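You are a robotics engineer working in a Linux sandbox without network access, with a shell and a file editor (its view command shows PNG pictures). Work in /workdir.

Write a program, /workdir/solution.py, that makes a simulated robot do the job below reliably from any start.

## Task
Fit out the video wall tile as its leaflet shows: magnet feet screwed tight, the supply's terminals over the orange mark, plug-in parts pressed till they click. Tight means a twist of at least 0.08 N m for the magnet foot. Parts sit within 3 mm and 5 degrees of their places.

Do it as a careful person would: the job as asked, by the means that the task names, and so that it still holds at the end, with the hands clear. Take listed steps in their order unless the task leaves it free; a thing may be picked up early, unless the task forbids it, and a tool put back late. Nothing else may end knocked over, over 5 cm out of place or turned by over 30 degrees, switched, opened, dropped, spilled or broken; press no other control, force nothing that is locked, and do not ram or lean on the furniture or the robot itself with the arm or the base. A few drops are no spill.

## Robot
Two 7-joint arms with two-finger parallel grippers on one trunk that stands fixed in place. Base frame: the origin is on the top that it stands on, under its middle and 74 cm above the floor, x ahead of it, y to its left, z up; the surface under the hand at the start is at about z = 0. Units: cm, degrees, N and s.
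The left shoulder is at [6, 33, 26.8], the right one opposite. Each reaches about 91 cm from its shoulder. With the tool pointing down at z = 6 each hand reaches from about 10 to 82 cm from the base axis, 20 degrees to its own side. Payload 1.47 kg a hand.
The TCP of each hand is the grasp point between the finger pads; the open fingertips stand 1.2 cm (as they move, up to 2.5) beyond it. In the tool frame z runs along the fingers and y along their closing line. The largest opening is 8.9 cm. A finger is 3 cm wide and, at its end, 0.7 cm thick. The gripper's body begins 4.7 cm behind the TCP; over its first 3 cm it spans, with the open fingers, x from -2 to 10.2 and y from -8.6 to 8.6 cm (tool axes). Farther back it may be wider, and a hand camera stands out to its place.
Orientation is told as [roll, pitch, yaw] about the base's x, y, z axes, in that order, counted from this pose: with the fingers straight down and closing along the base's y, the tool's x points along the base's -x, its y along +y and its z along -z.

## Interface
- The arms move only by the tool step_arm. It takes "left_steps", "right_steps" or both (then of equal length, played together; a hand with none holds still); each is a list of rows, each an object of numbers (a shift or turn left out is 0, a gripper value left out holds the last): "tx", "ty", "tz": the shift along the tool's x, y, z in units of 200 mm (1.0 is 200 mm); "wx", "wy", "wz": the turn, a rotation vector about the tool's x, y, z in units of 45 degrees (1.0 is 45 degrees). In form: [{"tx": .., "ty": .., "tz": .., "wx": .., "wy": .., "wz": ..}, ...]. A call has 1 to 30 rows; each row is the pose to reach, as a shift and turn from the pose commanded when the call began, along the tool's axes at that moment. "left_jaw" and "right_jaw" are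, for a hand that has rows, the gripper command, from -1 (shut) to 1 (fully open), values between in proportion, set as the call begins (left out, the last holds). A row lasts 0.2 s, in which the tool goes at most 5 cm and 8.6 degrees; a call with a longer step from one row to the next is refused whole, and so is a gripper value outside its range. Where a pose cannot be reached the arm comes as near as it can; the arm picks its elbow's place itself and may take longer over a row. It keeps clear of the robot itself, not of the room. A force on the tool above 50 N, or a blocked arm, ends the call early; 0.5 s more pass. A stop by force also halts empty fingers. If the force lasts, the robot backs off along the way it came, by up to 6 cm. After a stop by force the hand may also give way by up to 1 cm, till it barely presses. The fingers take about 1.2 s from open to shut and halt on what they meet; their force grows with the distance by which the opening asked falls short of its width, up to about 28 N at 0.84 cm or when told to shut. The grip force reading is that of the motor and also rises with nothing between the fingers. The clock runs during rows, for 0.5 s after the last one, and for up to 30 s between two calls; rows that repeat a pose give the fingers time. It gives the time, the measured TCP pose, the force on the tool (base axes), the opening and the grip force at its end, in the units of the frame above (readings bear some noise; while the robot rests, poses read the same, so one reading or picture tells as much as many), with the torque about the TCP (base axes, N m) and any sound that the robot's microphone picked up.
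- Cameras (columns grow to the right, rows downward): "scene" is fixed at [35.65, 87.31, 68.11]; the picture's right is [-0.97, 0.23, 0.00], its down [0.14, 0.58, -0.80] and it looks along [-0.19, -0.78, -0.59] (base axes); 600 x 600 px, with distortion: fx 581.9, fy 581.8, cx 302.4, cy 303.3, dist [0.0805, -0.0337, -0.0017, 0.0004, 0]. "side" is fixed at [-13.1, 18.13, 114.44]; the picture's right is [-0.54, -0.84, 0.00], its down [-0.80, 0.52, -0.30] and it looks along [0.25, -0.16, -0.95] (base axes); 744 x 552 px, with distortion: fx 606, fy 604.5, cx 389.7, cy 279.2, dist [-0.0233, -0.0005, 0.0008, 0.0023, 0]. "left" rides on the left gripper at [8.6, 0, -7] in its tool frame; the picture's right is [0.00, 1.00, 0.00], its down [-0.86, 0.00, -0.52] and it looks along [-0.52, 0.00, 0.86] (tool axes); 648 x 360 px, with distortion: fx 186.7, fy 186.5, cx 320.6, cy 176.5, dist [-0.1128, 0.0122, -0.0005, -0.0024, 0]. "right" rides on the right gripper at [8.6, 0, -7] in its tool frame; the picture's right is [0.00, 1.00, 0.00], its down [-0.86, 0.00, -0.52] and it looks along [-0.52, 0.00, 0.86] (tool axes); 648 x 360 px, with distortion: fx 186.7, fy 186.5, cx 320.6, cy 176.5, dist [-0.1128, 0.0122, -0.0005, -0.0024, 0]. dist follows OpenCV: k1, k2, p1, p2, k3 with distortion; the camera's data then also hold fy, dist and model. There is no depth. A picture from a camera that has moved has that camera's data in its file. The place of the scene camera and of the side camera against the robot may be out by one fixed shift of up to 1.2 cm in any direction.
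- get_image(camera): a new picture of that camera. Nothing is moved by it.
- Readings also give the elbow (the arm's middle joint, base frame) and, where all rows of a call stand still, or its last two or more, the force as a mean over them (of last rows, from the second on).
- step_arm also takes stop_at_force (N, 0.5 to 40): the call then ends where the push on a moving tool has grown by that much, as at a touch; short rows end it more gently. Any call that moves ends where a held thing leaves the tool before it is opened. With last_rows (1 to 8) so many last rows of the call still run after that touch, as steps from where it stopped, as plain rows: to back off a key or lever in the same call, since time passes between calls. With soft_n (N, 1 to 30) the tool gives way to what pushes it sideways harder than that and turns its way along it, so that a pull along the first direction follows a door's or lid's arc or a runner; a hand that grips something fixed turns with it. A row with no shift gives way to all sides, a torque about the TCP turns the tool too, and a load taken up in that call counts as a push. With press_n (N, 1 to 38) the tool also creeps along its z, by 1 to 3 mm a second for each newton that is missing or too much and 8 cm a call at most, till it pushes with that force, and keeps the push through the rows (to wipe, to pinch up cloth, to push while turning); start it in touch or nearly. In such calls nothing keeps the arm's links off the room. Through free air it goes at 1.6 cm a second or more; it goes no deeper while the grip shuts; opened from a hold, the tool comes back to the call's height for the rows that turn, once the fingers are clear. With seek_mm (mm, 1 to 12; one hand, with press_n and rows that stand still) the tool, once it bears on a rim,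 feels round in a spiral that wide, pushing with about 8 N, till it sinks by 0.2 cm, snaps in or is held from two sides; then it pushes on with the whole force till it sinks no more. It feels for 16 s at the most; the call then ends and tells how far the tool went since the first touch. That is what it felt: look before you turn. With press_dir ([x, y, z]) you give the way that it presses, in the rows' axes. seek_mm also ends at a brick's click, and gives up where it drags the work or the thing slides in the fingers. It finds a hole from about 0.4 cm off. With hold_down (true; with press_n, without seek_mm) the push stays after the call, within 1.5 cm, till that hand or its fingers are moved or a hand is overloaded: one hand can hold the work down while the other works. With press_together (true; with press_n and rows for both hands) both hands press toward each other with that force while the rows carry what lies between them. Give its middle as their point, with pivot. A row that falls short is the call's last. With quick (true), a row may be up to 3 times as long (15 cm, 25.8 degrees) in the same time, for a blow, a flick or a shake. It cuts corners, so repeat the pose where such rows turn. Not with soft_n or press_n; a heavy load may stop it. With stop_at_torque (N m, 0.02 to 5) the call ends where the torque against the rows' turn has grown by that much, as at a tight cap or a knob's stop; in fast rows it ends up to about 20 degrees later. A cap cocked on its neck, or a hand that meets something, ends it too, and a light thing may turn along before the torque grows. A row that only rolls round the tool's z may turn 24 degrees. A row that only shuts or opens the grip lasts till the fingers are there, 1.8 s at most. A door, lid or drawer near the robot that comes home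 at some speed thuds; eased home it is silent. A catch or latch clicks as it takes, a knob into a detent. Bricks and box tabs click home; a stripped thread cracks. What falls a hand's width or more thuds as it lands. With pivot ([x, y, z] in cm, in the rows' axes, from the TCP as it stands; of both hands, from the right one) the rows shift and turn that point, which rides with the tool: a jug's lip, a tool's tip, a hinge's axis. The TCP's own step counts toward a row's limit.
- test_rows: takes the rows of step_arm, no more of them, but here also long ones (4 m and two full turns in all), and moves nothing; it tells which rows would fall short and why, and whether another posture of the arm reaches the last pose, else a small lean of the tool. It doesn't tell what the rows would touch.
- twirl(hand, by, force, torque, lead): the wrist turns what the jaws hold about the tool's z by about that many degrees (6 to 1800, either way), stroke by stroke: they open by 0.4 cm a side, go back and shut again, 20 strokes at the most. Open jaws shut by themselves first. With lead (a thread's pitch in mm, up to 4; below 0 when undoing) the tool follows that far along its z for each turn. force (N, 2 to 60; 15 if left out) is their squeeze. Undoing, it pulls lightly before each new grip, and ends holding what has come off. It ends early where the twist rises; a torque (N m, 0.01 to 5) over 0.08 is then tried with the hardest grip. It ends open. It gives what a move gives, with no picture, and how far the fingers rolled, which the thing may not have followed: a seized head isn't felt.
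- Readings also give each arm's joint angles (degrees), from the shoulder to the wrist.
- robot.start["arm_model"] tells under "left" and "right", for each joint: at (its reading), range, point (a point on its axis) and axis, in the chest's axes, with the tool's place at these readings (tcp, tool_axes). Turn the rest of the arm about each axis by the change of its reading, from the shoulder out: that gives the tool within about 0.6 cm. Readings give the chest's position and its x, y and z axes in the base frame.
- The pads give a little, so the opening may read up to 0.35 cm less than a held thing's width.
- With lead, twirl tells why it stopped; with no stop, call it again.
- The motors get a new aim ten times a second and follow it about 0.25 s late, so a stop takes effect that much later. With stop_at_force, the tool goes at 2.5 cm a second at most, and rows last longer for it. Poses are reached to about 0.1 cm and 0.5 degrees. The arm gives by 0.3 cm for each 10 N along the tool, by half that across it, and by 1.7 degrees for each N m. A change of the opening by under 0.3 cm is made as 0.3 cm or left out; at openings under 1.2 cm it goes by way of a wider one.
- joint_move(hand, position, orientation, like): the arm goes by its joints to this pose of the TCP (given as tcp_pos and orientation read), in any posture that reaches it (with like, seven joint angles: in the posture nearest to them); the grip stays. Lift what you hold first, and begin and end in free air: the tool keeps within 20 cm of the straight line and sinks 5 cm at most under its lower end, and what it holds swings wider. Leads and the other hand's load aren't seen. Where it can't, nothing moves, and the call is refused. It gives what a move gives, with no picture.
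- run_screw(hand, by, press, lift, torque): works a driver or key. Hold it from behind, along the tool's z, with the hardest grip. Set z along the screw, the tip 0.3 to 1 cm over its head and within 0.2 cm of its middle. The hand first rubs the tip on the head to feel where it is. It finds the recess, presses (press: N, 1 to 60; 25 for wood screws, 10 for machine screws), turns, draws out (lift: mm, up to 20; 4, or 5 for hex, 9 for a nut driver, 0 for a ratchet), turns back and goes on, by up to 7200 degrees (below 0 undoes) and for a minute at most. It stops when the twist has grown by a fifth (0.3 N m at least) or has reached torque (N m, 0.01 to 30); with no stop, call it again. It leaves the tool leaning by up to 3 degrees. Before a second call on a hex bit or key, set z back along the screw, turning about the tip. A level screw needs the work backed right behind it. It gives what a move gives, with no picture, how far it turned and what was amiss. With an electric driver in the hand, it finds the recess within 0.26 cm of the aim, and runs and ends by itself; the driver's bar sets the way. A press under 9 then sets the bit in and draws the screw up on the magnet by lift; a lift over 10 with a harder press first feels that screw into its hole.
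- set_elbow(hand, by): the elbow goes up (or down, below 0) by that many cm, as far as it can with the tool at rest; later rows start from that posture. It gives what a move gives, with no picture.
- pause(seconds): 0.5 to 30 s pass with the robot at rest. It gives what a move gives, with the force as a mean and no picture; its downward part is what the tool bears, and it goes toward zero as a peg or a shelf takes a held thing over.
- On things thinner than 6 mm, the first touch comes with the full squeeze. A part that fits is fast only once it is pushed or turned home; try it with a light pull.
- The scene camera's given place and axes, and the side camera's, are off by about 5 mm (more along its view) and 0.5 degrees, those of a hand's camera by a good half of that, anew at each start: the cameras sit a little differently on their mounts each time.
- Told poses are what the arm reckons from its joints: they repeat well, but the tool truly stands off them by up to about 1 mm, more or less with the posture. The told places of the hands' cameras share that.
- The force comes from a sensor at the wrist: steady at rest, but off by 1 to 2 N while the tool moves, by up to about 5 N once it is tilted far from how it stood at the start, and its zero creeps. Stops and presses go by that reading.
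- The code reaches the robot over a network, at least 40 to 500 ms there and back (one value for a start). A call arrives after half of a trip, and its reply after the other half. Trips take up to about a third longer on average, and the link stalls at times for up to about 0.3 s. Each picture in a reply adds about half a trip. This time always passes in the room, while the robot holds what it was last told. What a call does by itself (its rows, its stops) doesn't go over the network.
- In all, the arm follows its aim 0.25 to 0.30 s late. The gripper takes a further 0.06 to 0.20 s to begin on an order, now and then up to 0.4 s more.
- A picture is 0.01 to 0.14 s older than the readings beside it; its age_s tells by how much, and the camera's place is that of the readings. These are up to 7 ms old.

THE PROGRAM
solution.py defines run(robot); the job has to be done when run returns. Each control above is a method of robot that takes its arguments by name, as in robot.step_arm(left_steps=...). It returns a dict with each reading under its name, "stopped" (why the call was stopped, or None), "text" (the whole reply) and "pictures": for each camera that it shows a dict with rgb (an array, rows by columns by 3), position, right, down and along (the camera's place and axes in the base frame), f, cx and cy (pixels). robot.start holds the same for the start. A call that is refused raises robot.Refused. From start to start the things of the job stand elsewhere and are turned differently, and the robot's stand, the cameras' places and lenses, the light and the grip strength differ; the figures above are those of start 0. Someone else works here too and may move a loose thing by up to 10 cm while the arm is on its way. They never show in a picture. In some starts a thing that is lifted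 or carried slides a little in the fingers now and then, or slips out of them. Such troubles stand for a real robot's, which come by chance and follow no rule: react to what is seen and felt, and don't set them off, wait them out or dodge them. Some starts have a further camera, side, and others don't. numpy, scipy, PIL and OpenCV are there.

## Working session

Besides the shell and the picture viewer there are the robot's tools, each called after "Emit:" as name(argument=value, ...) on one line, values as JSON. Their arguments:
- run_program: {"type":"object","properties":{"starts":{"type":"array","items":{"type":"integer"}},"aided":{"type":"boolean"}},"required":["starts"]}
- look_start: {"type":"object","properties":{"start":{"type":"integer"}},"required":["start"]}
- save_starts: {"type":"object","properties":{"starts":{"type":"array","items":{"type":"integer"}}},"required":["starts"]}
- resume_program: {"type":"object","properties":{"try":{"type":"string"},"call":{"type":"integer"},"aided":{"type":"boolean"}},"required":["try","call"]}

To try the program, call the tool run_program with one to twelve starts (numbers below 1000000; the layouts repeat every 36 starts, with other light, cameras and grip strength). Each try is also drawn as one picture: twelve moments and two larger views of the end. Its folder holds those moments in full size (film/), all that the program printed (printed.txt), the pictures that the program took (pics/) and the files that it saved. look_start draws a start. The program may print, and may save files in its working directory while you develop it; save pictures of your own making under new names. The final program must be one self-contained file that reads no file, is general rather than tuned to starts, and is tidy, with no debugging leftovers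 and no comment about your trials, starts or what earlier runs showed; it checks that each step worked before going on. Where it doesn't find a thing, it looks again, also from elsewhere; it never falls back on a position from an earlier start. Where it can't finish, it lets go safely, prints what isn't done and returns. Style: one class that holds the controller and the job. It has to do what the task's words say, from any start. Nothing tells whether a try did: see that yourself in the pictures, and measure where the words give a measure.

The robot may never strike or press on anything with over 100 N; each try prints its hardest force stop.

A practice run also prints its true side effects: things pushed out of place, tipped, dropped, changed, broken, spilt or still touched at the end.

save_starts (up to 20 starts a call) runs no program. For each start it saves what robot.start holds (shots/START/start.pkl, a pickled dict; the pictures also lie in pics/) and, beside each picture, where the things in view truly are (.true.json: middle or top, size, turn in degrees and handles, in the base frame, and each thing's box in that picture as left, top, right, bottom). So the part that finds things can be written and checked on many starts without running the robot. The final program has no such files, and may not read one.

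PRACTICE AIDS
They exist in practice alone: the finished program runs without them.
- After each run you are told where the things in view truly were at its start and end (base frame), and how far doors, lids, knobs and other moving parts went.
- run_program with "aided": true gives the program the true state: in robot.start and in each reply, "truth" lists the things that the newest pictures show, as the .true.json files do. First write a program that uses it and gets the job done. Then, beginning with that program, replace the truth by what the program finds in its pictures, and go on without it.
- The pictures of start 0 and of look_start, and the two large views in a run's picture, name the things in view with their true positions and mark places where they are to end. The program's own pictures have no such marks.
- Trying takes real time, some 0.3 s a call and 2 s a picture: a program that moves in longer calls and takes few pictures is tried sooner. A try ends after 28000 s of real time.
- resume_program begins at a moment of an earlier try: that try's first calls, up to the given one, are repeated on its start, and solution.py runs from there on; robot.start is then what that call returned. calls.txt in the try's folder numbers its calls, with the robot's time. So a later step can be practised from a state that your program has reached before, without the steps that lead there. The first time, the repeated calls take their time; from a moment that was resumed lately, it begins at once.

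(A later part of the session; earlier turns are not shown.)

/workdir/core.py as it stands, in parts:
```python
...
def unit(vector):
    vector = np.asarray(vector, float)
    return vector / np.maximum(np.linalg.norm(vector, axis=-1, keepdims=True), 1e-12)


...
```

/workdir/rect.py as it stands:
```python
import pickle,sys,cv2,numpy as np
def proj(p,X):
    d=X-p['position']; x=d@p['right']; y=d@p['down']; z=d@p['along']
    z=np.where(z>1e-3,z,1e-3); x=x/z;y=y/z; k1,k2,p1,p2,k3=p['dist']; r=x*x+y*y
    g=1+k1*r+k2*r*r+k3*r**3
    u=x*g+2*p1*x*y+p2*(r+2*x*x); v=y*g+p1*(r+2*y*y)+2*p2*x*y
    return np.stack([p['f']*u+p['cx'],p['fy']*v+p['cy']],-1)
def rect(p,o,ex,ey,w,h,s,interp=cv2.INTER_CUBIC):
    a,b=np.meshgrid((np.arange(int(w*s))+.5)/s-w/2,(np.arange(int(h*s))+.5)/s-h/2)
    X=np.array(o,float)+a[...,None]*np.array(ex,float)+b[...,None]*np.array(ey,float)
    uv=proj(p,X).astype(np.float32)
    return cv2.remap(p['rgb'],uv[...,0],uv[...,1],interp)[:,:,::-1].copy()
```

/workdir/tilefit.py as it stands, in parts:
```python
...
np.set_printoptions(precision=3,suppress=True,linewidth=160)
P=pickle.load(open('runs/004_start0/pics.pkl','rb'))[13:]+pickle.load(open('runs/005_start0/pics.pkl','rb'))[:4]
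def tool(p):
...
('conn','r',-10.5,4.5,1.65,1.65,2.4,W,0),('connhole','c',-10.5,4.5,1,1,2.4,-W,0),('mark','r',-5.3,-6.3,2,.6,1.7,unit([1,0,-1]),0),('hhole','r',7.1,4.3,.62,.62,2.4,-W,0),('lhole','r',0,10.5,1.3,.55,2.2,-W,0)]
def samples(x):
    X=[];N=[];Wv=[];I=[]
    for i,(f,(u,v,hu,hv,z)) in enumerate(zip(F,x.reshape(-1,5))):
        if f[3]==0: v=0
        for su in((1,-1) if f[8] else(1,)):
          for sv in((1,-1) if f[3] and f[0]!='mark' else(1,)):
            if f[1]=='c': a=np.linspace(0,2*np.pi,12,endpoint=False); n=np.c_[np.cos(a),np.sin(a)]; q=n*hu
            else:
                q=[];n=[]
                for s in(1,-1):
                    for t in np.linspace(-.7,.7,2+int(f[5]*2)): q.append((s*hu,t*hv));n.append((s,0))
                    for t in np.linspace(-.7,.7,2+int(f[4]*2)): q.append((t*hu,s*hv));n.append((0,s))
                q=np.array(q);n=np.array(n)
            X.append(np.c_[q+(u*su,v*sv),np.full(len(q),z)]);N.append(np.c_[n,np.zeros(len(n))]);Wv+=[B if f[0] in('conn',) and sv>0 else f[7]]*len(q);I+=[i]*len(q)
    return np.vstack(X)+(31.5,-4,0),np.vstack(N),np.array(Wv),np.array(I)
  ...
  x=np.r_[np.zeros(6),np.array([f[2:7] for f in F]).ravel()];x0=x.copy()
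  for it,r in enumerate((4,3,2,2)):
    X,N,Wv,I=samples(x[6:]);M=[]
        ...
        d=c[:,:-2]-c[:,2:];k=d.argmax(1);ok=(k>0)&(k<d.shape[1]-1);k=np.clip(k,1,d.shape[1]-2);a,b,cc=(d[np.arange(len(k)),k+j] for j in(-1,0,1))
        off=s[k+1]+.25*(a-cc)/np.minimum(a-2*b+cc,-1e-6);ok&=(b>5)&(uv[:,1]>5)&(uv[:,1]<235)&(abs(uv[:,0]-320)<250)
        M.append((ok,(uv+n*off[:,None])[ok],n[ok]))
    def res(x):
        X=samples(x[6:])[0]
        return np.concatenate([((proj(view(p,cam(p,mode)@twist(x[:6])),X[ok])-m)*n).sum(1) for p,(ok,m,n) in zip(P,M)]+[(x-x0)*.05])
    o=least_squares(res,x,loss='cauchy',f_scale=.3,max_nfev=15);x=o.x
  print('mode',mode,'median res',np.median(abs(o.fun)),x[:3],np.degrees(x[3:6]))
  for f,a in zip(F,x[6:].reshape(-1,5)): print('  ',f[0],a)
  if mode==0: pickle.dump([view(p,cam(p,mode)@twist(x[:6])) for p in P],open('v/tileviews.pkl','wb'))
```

```bash
cd /workdir; python3 - <<'E'
s=open('tilefit.py').read()
s=s.replace("P=pickle.load(open('runs/004_start0/pics.pkl','rb'))[13:]+","P=pickle.load(open('runs/009_start0/pics.pkl','rb'))+pickle.load(open('runs/004_start0/pics.pkl','rb'))[13:]+")
a=s.index("F=[");b=s.index("def samples")
s=s[:a]+"""F=[('boss','r',10.2,10.2,1.05,1.05,3.4,W,1),('bosshole','c',10.2,10.2,.3,.3,3.4,-W,1),('pin','r',10.7,5.2,.95,.95,3.4,Y,0),('pinhole','c',10.7,5.2,.35,.35,3.4,-W,0),('hub','r',1.3,0,2.15,5.25,3,W,0),('slot','r',1.3,3.9,1.7,.25,3,-W,0),
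('conn','r',-10.2,4.6,1.55,1.55,3.4,W,0),('connhole','c',-10.2,4.6,.95,1,3.4,-W,0),('mark','r',-5.3,-6.1,1.9,.6,2.4,unit([1,0,-1]),0),('hhole','r',7,4.4,.58,.58,3.4,-W,0),('lhole','r',0,10.2,1.3,.5,3.4,-W,0)]
"""+s[b:]
s=s.replace("ok&=(b>5)&(uv[:,1]>5)&(uv[:,1]<235)&(abs(uv[:,0]-320)<250)","ok&=(b>5)&(uv[:,1]>5)&(uv[:,1]<290)&(abs(uv[:,0]-320)<250)&((uv[:,1]<195)|(abs(uv[:,0]-320)<62))")
s=s.replace("(4,3,2,2)","(3,2,2)").replace("+[(x-x0)*.05]","+[(x-x0)*.05,(x[10]-3.4,)*100]")
s=s.replace("  for f,a in zip","  k=np.cumsum([m[0].sum() for m in M]); print([round(float(np.median(abs(a))),2) for a in np.split(o.fun,k)[:-1]])\n  for f,a in zip")
open('tilefit.py','w').write(s)
E
python3 tilefit.py; python3 -c "
from rect import *
V=pickle.load(open('v/tileviews.pkl','rb'))
o=[]
for z in (2.4,3.4):
  A=[];Wt=[]
  for p in V:
    S=36;im=rect(p,[31.5,-4,z],[0,-1,0],[-1,0,0],28,28,S).astype(float)
    a,b=np.meshgrid((np.arange(28*S)+.5)/S-14,(np.arange(28*S)+.5)/S-14);X=np.stack([31.5-b,-4-a,a*0+z],-1);uv=proj(p,X)
    ok=(uv[...,1]>3)&(uv[...,1]<280)&(abs(uv[...,0]-320)<300)&((uv[...,1]<195)|(abs(uv[...,0]-320)<62))
    d=X-p['position'];w=ok*(abs(d[...,2])/np.linalg.norm(d,axis=2))**12
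    A.append(im*w[...,None]);Wt.append(w)
  im=sum(A)/(sum(Wt)[...,None]+1e-12); im=np.clip((im/255)**.8*330,0,255).astype(np.uint8)
  for k in range(0,28*S,S): im[::9,k]=(0,255,255) if k!=14*S else (0,0,255); im[k,::9]=(0,255,255) if k!=14*S else (0,0,255)
  o.append(im)
cv2.imwrite('v/a.png',np.hstack(o))
"
```

```text
mode 0 median res 0.35447362421344 [-0.102  0.019  0.209] [-0.251 -0.119  0.211]
[0.33, 0.37, 0.37, 0.4, 0.46, 0.46, 0.3, 0.42, 0.45, 0.46, 0.58, 0.49, 0.28, 0.38, 0.38, 0.27, 0.37, 0.29, 0.27, 0.29, 0.56, 0.42, 0.56, 0.24]
   boss [10.104 10.152  1.122  1.003  3.48 ]
   bosshole [10.13  10.059  0.217  0.3    3.452]
   pin [10.497  5.17   0.924  0.908  3.481]
   pinhole [10.492  5.185  0.321  0.35   3.416]
   hub [1.291 0.    2.112 5.269 3.116]
   slot [1.304 3.998 1.642 0.26  3.039]
   conn [-10.314   4.602   1.515   1.475   3.495]
   connhole [-10.304   4.623   0.921   1.      3.416]
   mark [-5.308 -6.155  1.898  0.608  2.546]
   hhole [6.88  4.43  0.528 0.544 3.436]
   lhole [-0.114 10.222  1.289  0.542  3.485]
mode 1 median res 0.24416266671158177 [-0.111  0.02   0.262] [-0.175 -0.139  0.213]
[0.23, 0.2, 0.23, 0.2, 0.21, 0.26, 0.24, 0.25, 0.32, 0.28, 0.28, 0.33, 0.25, 0.41, 0.21, 0.32, 0.23, 0.21, 0.18, 0.18, 0.42, 0.28, 0.3, 0.23]
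   boss [10.103 10.108  1.007  1.014  3.431]
   bosshole [10.077 10.079  0.216  0.3    3.38 ]
   pin [10.589  5.2    0.919  0.91   3.423]
   pinhole [10.565  5.207  0.318  0.35   3.38 ]
   hub [1.391 0.    2.109 5.219 3.046]
   slot [1.395 3.996 1.636 0.218 2.955]
   conn [-10.206   4.6     1.512   1.508   3.451]
   connhole [-10.201   4.591   0.926   1.      3.385]
   mark [-5.208 -6.089  1.9    0.61   2.491]
   hhole [6.981 4.397 0.53  0.534 3.376]
   lhole [ 0.003 10.138  1.296  0.548  3.459]
```

View /workdir/v/a.png

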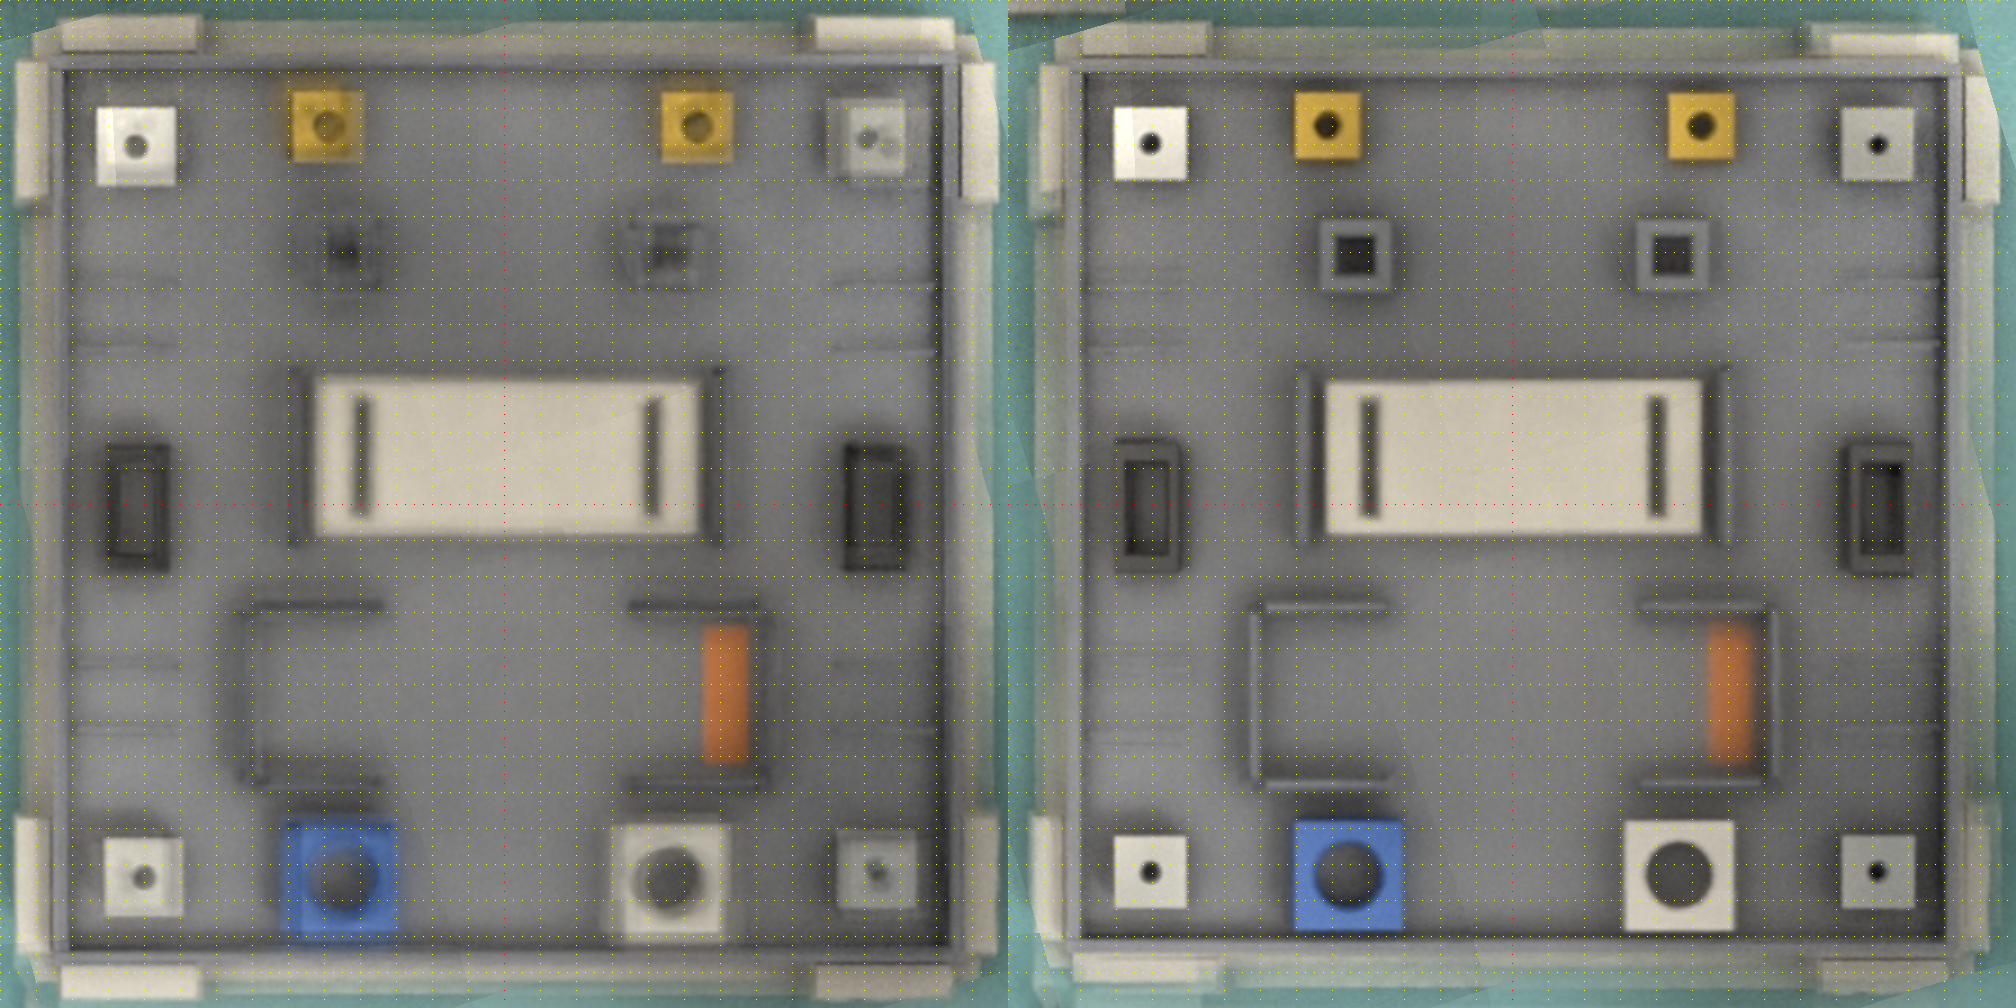

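```bash
cd /workdir && ls && wc -l src/*.py && cat src/a_head.py
```

```text
base.py
build.py
caps.py
core.py
crop.py
dev.py
job.py
kin.py
lay.py
mont.py
ov.py
pics
plotlay.py
rect.py
runs
shots
show.py
solution.py
src
start0
tab.py
tilefit.py
v
  125 src/a_head.py
   16 src/e_class.py
  239 src/f_motion.py
  380 total
"""Fits out the video wall tile in the order of its leaflet.

Units are cm, degrees and N. Poses are 4 x 4 matrices in the robot's base frame.
"""
import itertools
from types import SimpleNamespace as Record

import cv2
import numpy as np
from scipy import ndimage
from scipy.sparse import csgraph
from scipy.spatial.transform import Rotation

HANDS = ("right", "left")
OTHER = {"left": "right", "right": "left"}
OPEN = 8.88
DOWN = np.diag([-1.0, 1.0, -1.0])

# Capsules of the right arm at zero joint angles, from its shoulder: link, two ends, radius.
LINKS = (
    (0, (0, 0, -23), (0, 0, -11), 4.8), (1, (0, 0, -8), (0, 0, 0), 4.8), (1, (0, 3, 0), (0, 5, 0), 4.8),
    (2, (0, 9, 0), (0, 9, 9), 4.6), (2, (0, 5, 11), (0, 0, 11), 4.6), (2, (0, 0, 15), (0, 0, 19), 4.6),
    (3, (2, 0, 23), (5.2, 0, 29.3), 4.5), (4, (5.2, -5, 29.3), (5.2, -9, 29.3), 4.5),
    (4, (2.5, -9, 33), (-2.5, -8, 39), 4.2), (4, (-2.5, -3, 39), (-2.5, 0, 40), 4.2),
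    (5, (-2.5, 0, 44), (-2.5, 0, 49), 4.1), (5, (-2.5, -3, 53), (-2.5, -6.5, 59), 2.8),
    (5, (-2.5, -5, 63.5), (-2.5, 1.5, 63.5), 4.0), (6, (-6, 1, 63.5), (-10.1, 0, 63), 4.0),
    (6, (-10.1, 0, 66.5), (-10.1, 0, 70.5), 4.0))
# Spheres of the gripper's body and camera in the tool frame.
HAND_BODY = np.array(
    [(0, y, -7.2, 2.7) for y in (-2.8, 0, 2.8)] + [(0, y, z, 3.7) for y in (-1.8, 1.8) for z in (-11, -14)]
    + [(-4, 0, -10.8, 2.5), (9.2, 0, -8.2, 2.1), (6.6, 0, -10.8, 1.2), (0, 4.6, -17, 1.6), (0, -4.6, -17, 1.6)])
# Spheres of the trunk between the arms.
TRUNK = np.array([(0, 0, 2, 5.2), (0, 0, 6, 4.6), (5.5, 0, 9.5, 3.2), (-6, 0, 9, 4.2)]
                 + [(-0.19 * z + 2, 0, z, 2.8) for z in range(12, 92, 4)])


def rot(axis, degrees):
    """Rotation matrix about 'x', 'y', 'z' or a vector."""
    vector = np.eye(3)["xyz".index(axis)] if isinstance(axis, str) else unit(axis)
    return Rotation.from_rotvec(vector * np.radians(degrees)).as_matrix()


def unit(vector):
    vector = np.asarray(vector, float)
    return vector / np.maximum(np.linalg.norm(vector, axis=-1, keepdims=True), 1e-12)


def pose(place=(0, 0, 0), turn=None):
    matrix = np.eye(4)
    matrix[:3, 3] = place
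    if turn is not None:
        matrix[:3, :3] = turn
    return matrix


def flat(x, y, z, yaw):
    return pose((x, y, z), rot("z", yaw))


def axes(x, z):
    """Rotation matrix with the given x and z axes."""
    return np.column_stack([unit(x), np.cross(unit(z), unit(x)), unit(z)])


def inv(matrix):
    return pose(-matrix[:3, 3] @ matrix[:3, :3], matrix[:3, :3].T)


def carry(matrix, points):
    return np.asarray(points, float) @ matrix[:3, :3].T + matrix[:3, 3]


def twist(step):
    """Pose from a shift and a rotation vector in radians."""
    return pose(step[:3], Rotation.from_rotvec(step[3:]).as_matrix())


def gap(first, second):
    """Distance and angle between two poses."""
    cosine = (np.trace(first[:3, :3].T @ second[:3, :3]) - 1) / 2
    return np.linalg.norm(first[:3, 3] - second[:3, 3]), np.degrees(np.arccos(np.clip(cosine, -1, 1)))


def heading(vector):
    return np.degrees(np.arctan2(vector[1], vector[0]))


def tip_depth(width):
    """How far the fingertips stand beyond the TCP at an opening."""
    return 2.54 - 0.0235 * (width - 1.5) ** 2


def finger_spheres(width):
    tip, inner = tip_depth(width), width / 2
    one = [(x, inner + 0.35, tip - 0.3, 0.36) for x in np.linspace(-1.3, 1.3, 6)]
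    one += [(x, inner + 0.62, tip - z, 0.68) for x in (-0.95, 0, 0.95) for z in (1.35, 2.3, 3.3)]
    one += [(x, inner + 0.8, tip - 4.7, 0.95) for x in (-0.6, 0.6)]
    one += [(0, inner + 2.4, tip - 5.8, 1.2), (0, min(inner + 4.2, 7.6), tip - 7.4, 1.2)]
    return np.vstack([one, np.array(one) * (1, -1, 1, 1)])


def block(frame, low, high):
    """An obstacle: the box between two corners of a frame."""
    low, high = np.array(low, float), np.array(high, float)
    return inv(frame @ pose((low + high) / 2)), np.abs(high - low) / 2


def box_distances(points, blocks):
    """Signed distance of each point to the nearest block."""
    flat_points = points.reshape(-1, 3)
    nearest = np.full(len(flat_points), 99.0)
    for to_box, half in blocks:
        beyond = np.abs(carry(to_box, flat_points)) - half
        inside = np.minimum(np.maximum(np.maximum(beyond[:, 0], beyond[:, 1]), beyond[:, 2]), 0)
        np.maximum(beyond, 0, out=beyond)
        np.minimum(nearest, np.sqrt(np.einsum("ij,ij->i", beyond, beyond)) + inside, out=nearest)
    return nearest.reshape(points.shape[:-1])


def sphere_gaps(centres, radii, others, other_radii):
    """Smallest gap between two sets of spheres, for each of n postures."""
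    square = ((centres ** 2).sum(-1)[..., None] + (others ** 2).sum(-1)[..., None, :]
              - 2 * centres @ np.swapaxes(others, -1, -2))
    return (np.sqrt(np.maximum(square, 0)) - radii[:, None] - other_radii).min(axis=(-1, -2))
```

```bash
cd /workdir && cat src/e_class.py src/f_motion.py && cat build.py dev.py
```

```text
class TileFitter:
    """Finds the tile and its parts with the hand cameras and fits them one after the other."""

    def __init__(self, robot):
        self.robot = robot
        self.state = robot.start
        self.random = np.random.default_rng(0)
        self.arms = {hand: self.read_arm(hand) for hand in HANDS}
        self.held = dict.fromkeys(HANDS)
        self.parked = dict.fromkeys(HANDS)
        self.tile = None

    def log(self, *words):
        print(f"[{self.state['time']:.0f} s]", *words)

    # ------------------------------------------------------------------ kinematics

    def read_arm(self, hand):
        """The arm's joint axes and spheres, turned back to zero joint angles."""
        model = self.state["arm_model"][hand]
        frame = pose(self.state["chest position"], np.array(self.state["chest axes"]).T)
        directions, points = [], []
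        for axis, point, angle in zip(model["axis"], model["point"], model["at"]):
            directions.append(frame[:3, :3] @ unit(axis))
            points.append(carry(frame, point))
            frame = frame @ pose(point) @ pose(turn=rot(axis, -angle)) @ pose(-np.array(point))
        tool = frame @ pose(model["tcp"], Rotation.from_matrix(np.array(model["tool_axes"]).T).as_matrix())
        mirror = np.array([1, 1 if hand == "right" else -1, 1])
        balls = np.array([(*(points[0] + centre * mirror), radius, link) for link, first, last, radius in LINKS
                          for centre in np.linspace(first, last, 2 + (np.linalg.norm(np.subtract(first, last)) > 6))])
        cross = np.array([np.cross(np.eye(3), axis) for axis in directions])
        return Record(axes=np.array(directions), points=np.array(points), tool=tool, cross=cross,
                      limits=np.array(model["range"]), balls=balls[:, :4], links=balls[:, 4].astype(int))

    def link_frames(self, hand, joints):
        arm = self.arms[hand]
        angles = np.radians(np.atleast_2d(joints))[..., None, None]
        steps = np.zeros(angles.shape[:2] + (4, 4))
        steps[..., :3, :3] = np.eye(3) + np.sin(angles) * arm.cross + (1 - np.cos(angles)) * (arm.cross @ arm.cross)
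        steps[..., :3, 3] = arm.points - (steps[..., :3, :3] @ arm.points[..., None])[..., 0]
        steps[..., 3, 3] = 1
        frames = np.tile(np.eye(4), (len(steps), 8, 1, 1))
        for joint in range(7):
            frames[:, joint + 1] = frames[:, joint] @ steps[:, joint]
        return frames

    def forward(self, hand, joints):
        return self.link_frames(hand, joints)[:, 7] @ self.arms[hand].tool

    def inverse(self, hand, goals, joints, rounds=30):
        """Joint angles for tool poses, from seeds; also tells which were reached within the joints' ranges."""
        arm = self.arms[hand]
        goals = np.broadcast_to(goals, (len(joints), 4, 4))
        joints, missed = np.array(joints, float), np.ones(len(joints))
        mobility = np.array([1, 1, 0.12, 1, 1, 1, 1])
        busy = np.arange(len(joints))
        for _ in range(rounds):
            frames = self.link_frames(hand, joints[busy])
            tool = frames[:, 7] @ arm.tool
            turn = goals[busy, :3, :3] @ tool[:, :3, :3].transpose(0, 2, 1)
            error = np.c_[(goals[busy, :3, 3] - tool[:, :3, 3]) / 30, Rotation.from_matrix(turn).as_rotvec()]
            missed[busy] = np.linalg.norm(error, axis=1)
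            direction = (frames[:, :7, :3, :3] @ arm.axes[..., None])[..., 0]
            point = (frames[:, :7, :3, :3] @ arm.points[..., None])[..., 0] + frames[:, :7, :3, 3]
            lever = np.cross(direction, tool[:, None, :3, 3] - point) / 30
            jacobian = np.concatenate([lever, direction], 2) * mobility[:, None]
            error *= np.minimum(1, 0.6 / np.maximum(missed[busy], 1e-9))[:, None]
            square = jacobian.transpose(0, 2, 1) @ jacobian + 0.002 * np.eye(6)
            joints[busy] += np.degrees((jacobian @ np.linalg.solve(square, error[..., None]))[..., 0]) * mobility
            joints[busy, :6] = np.clip(joints[busy, :6], arm.limits[:6, 0] + 4, arm.limits[:6, 1] - 4)
            busy = busy[missed[busy] > 1e-3]
            if not len(busy):
                break
        joints[:, 6] = (joints[:, 6] + 180) % 360 - 180
        return joints, (missed < 3e-3) & (np.abs(joints[:, 6]) < arm.limits[6, 1] - 12)

    def postures(self, hand, goals, swivel=0.0):
        """Elbow-up joint angles for tool poses."""
        arm, goals = self.arms[hand], np.reshape(goals, (-1, 4, 4))
        wrist = goals[:, :3, 3] - 24.7 * goals[:, :3, 2] - arm.points[0]
        sense = np.sign(arm.axes[0, 2])
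        reach = np.hypot(wrist[:, 0], wrist[:, 1])
        seeds = np.tile([0, 0, swivel, 0, 0, 65.0, 0], (len(goals), 1))
        seeds[:, 0] = sense * heading(wrist.T)
        seeds[:, 1] = np.interp(reach, (20, 70), (-45, 50))
        seeds[:, 3] = np.interp(reach, (20, 70), (165, 60))
        unrolled = self.forward(hand, seeds)[:, :3, :3].transpose(0, 2, 1) @ goals[:, :3, :3]
        seeds[:, 6] = sense * np.degrees(np.arctan2(unrolled[:, 1, 0] - unrolled[:, 0, 1],
                                                    unrolled[:, 0, 0] + unrolled[:, 1, 1]))
        return self.inverse(hand, goals, seeds)

    def strain(self, joints):
        """How awkward postures are: near a joint's end, stretched out or with a straight wrist."""
        joints = np.abs(np.atleast_2d(joints))
        return (np.maximum(joints[:, 6] - 125, 0) / 35 + np.maximum(joints[:, 3] - 160, 0) / 15
                + np.maximum(55 - joints[:, 3], 0) / 20 + np.maximum(30 - joints[:, 5], 0) / 15
                + joints[:, 2] / 90 + np.maximum(joints[:, 4] - 100, 0) / 40)

    # ------------------------------------------------------------------ clearance

    def hand_spheres(self, hand, width=None):
        """Spheres in the tool frame of the gripper and of what it holds."""
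        balls = [finger_spheres(self.width(hand) if width is None else width), HAND_BODY + (0, 0, 0, 0.4)]
        part = self.held[hand]
        if part is not None:
            own = part.kind.balls
            balls.append(np.c_[carry(part.in_hand, own[:, :3]), own[:, 3]])
        return np.vstack(balls)

    def arm_spheres(self, hand, joints, width=None):
        """Centres, radii and link numbers of all spheres of an arm; the hand counts as link 7."""
        arm, own = self.arms[hand], self.hand_spheres(hand, width)
        points = np.vstack([arm.balls[:, :3], carry(arm.tool, own[:, :3])])
        links = np.r_[arm.links, [7] * len(own)]
        frames = self.link_frames(hand, joints)[:, links]
        centres = (frames[..., :3, :3] @ points[..., None])[..., 0] + frames[..., :3, 3]
        return centres, np.r_[arm.balls[:, 3], own[:, 3]], links

    def robot_clearance(self, hand, joints, width=None, other=None):
        """Gap between an arm and itself, the trunk and the other arm (at its present or at given joint angles)."""
        centres, radii, links = self.arm_spheres(hand, joints, width)
        far, far_radii, _ = self.arm_spheres(OTHER[hand], self.joints(OTHER[hand]) if other is None else other)
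        moving, outer, inner = links >= 2, links >= 5, links <= 2
        return np.minimum.reduce([
            sphere_gaps(centres[:, moving], radii[moving], far, far_radii),
            sphere_gaps(centres[:, moving], radii[moving], TRUNK[:, :3], TRUNK[:, 3]),
            sphere_gaps(centres[:, outer], radii[outer], centres[:, inner], radii[inner])])

    def room_clearance(self, hand, joints, blocks, width=None):
        centres, radii, links = self.arm_spheres(hand, joints, width)
        moving = links >= 3
        return (box_distances(centres[:, moving], blocks) - (radii + (links < 7))[moving]).min(axis=1)

    def clearance(self, hand, joints, blocks, width=None):
        return np.minimum(self.room_clearance(hand, joints, blocks, width), self.robot_clearance(hand, joints, width))

    # ------------------------------------------------------------------ moving

    def joints(self, hand):
        return np.array(self.state[hand + "_joint angles"], float)

    def tool(self, hand):
        turn = Rotation.from_euler("xyz", self.state[hand + "_orientation"], degrees=True).as_matrix()
        return pose(self.state[hand + "_tcp_pos"], turn @ DOWN)

    def width(self, hand):
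        return float(self.state[hand + "_width"])

    def force(self, hand):
        return np.array(self.state[hand + "_wrist_force"], float)

    def call(self, name, **arguments):
        self.state = getattr(self.robot, name)(**arguments)
        return self.state

    def rows(self, hand, goal, speed, turn_speed=7.5):
        """Rows of a straight move from the measured pose; speeds are per row."""
        step = inv(self.tool(hand)) @ goal
        shift, turn = step[:3, 3], Rotation.from_matrix(step[:3, :3]).as_rotvec(degrees=True)
        count = int(np.clip(np.ceil(max(np.linalg.norm(shift) / speed, np.linalg.norm(turn) / turn_speed)), 1, 28))
        values = np.r_[shift / 20, turn / 45]
        return [dict(zip(("tx", "ty", "tz", "wx", "wy", "wz"), map(float, values * row / count)))
                for row in range(1, count + 1)]

    def glide(self, hand, goal, speed=3.0, opening=None, **options):
        """A straight move; tells whether the tool arrived."""
        options[hand + "_steps"] = self.rows(hand, goal, speed)
        if opening is not None:
            options[hand + "_jaw"] = float(np.clip(2 * opening / OPEN - 1, -1, 1))
        stopped = self.call("step_arm", **options)["stopped"]
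        distance, angle = gap(self.tool(hand), goal)
        return not stopped and distance < 0.3 and angle < 2

    def can_glide(self, hand, *goals):
        steps = [self.rows(hand, goal, np.inf, np.inf)[-1] for goal in goals]
        return "fall short" not in self.robot.test_rows(**{hand + "_steps": steps})["text"]

    def set_jaws(self, hand, opening):
        self.call("step_arm", **{hand + "_steps": [{}], hand + "_jaw": float(np.clip(2 * opening / OPEN - 1, -1, 1))})

    def route(self, hand, goal, blocks):
        """Postures to pass through on straight lines in joint space, or None."""
        start = self.joints(hand)
        ends = self.clearance(hand, np.array([start, goal]), blocks)

        def clear(first, second):
            line = np.linspace(first, second, 3 + int(np.abs((second - first) * (1, 1, .5, .7, .4, .4, .2)).max() / 2.5))
            line = line[1:-1]
            tools = self.forward(hand, np.vstack([line, start, goal]))
            away = [np.linalg.norm(tools[:-2, :3, 3] - end[:3, 3], axis=1) for end in tools[-2:]]
            need = np.minimum.reduce([np.full(len(line), 2.2), ends[0] - 0.5 + 0.15 * away[0],
                                      ends[1] - 0.5 + 0.15 * away[1]])
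            return (all((self.clearance(hand, line[first_row::4], blocks) >= need[first_row::4]).all()
                        for first_row in range(min(4, len(line)))) and (tools[:-2, 2, 2] < 0.3).all())

        if clear(start, goal):
            return [goal]
        raised = [pose((0, 0, up)) @ tool for tool in self.forward(hand, np.array([start, goal])) for up in (6, 14)]
        lifted, reached = self.inverse(hand, np.array(raised), np.repeat([start, goal], 2, axis=0))
        share = self.random.uniform(-0.15, 1.15, (260, 1))
        extra = start + share * (goal - start) + self.random.normal(size=(260, 7)) * (22, 18, 6, 18, 12, 16, 50)
        limits = self.arms[hand].limits
        nodes = np.vstack([lifted[reached], np.clip(extra, limits[:, 0] + 12, limits[:, 1] - 8)])
        nodes = nodes[self.clearance(hand, nodes, blocks) > 2.2][:70]
        nodes = np.vstack([start, goal, nodes])
        length = np.linalg.norm((nodes[:, None] - nodes) * (1, 1, 1, 1, .6, .6, .3), axis=2) + 25
        checked = set()
        for _ in range(400):
            cost, before = csgraph.dijkstra(length, indices=0, return_predecessors=True)
            if cost[1] > 1e4:
                break
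            path = [1]
            while path[-1]:
                path.append(before[path[-1]])
            for leg in zip(path[1:], path):
                if leg not in checked and not clear(*nodes[list(leg)]):
                    length[leg] = length[leg[::-1]] = 1e5
                    break
                checked.add(leg)
            else:
                return list(nodes[path[-2::-1]])
        return None

    def hop(self, hand, first, second, goal=None):
        """Goes by the joints, in halves where the tool would swing far off the straight line."""
        line = self.forward(hand, np.linspace(first, second, 9))
        places = line[:, :3, 3]
        swing = np.linalg.norm(places - np.linspace(places[0], places[-1], 9), axis=1).max()
        if swing > 12 or places[:, 2].min() < min(places[0, 2], places[-1, 2]) - 3:
            middle = (first + second) / 2
            return self.hop(hand, first, middle) and self.hop(hand, middle, second, goal)
        goal = line[-1] if goal is None else goal
        angles = Rotation.from_matrix(goal[:3, :3] @ DOWN).as_euler("xyz", degrees=True)
        try:
            reply = self.call("joint_move", hand=hand, position=goal[:3, 3].tolist(), orientation=angles.tolist(),
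                              like=second.tolist())
        except self.robot.Refused as refusal:
            self.log("refused", hand, goal[:3, 3], second, refusal)
            return False
        if reply["stopped"] or np.abs(self.joints(hand) - second).max() > 12:
            self.log("hop off", hand, reply["stopped"], self.joints(hand), second)
        return not reply["stopped"] and gap(self.tool(hand), goal)[0] < 1

    def travel(self, hand, joints, goal=None):
        """Takes an arm to a posture in free air, clear of the room; the other arm makes way if it has to."""
        blocks = self.obstacles()
        for attempt in range(3):
            path = self.route(hand, joints, blocks) if self.robot_clearance(hand, joints)[0] > 0 else None
            if path and all(self.hop(hand, self.joints(hand), node, goal if node is path[-1] else None)
                            for node in path):
                return True
            if attempt == 0 and self.parked[OTHER[hand]] is None:
                self.park(OTHER[hand])
        return False
import sys,glob
src=''.join(open(f).read() for f in sorted(glob.glob('/workdir/src/*.py')))
open('/workdir/core.py','w').write(src)
if len(sys.argv)>1: src+='\n'+open('/workdir/dev.py').read()+'\n'+open(sys.argv[1]).read()
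open('/workdir/solution.py','w').write(src)
compile(src,'solution.py','exec')
import pickle,time as _time
np.set_printoptions(precision=2,suppress=True,linewidth=170)
class Dev(TileFitter):
    def __init__(s,robot):
        s.pics=[]; super().__init__(robot)
    def snap(s,cam,tag=''):
        r=s.robot.get_image(camera=cam); p=r['pictures'][cam]
        s.pics.append(dict(p,tag=tag,cam=cam,truth=r.get('truth'),rd={k:v for k,v in s.state.items() if k not in('pictures','truth')}))
        return p
    def dump(s): pickle.dump(s.pics,open('pics.pkl','wb'))
    def goto(s,h,T,margin=1):
        q,ok=s.postures(h,T)
        c=s.clearance(h,q,s.obstacles())[0]
        if not ok[0] or c<margin: s.log('skip',h,T[:3,3],ok,c,q); return False
        r=s.travel(h,q[0],T)
        if not r: s.log('travel failed',h,T[:3,3])
        return r
def down(x,y,z,yaw=0,pitch=0): return pose((x,y,z),rot('z',yaw)@rot('y',pitch)@DOWN)
```

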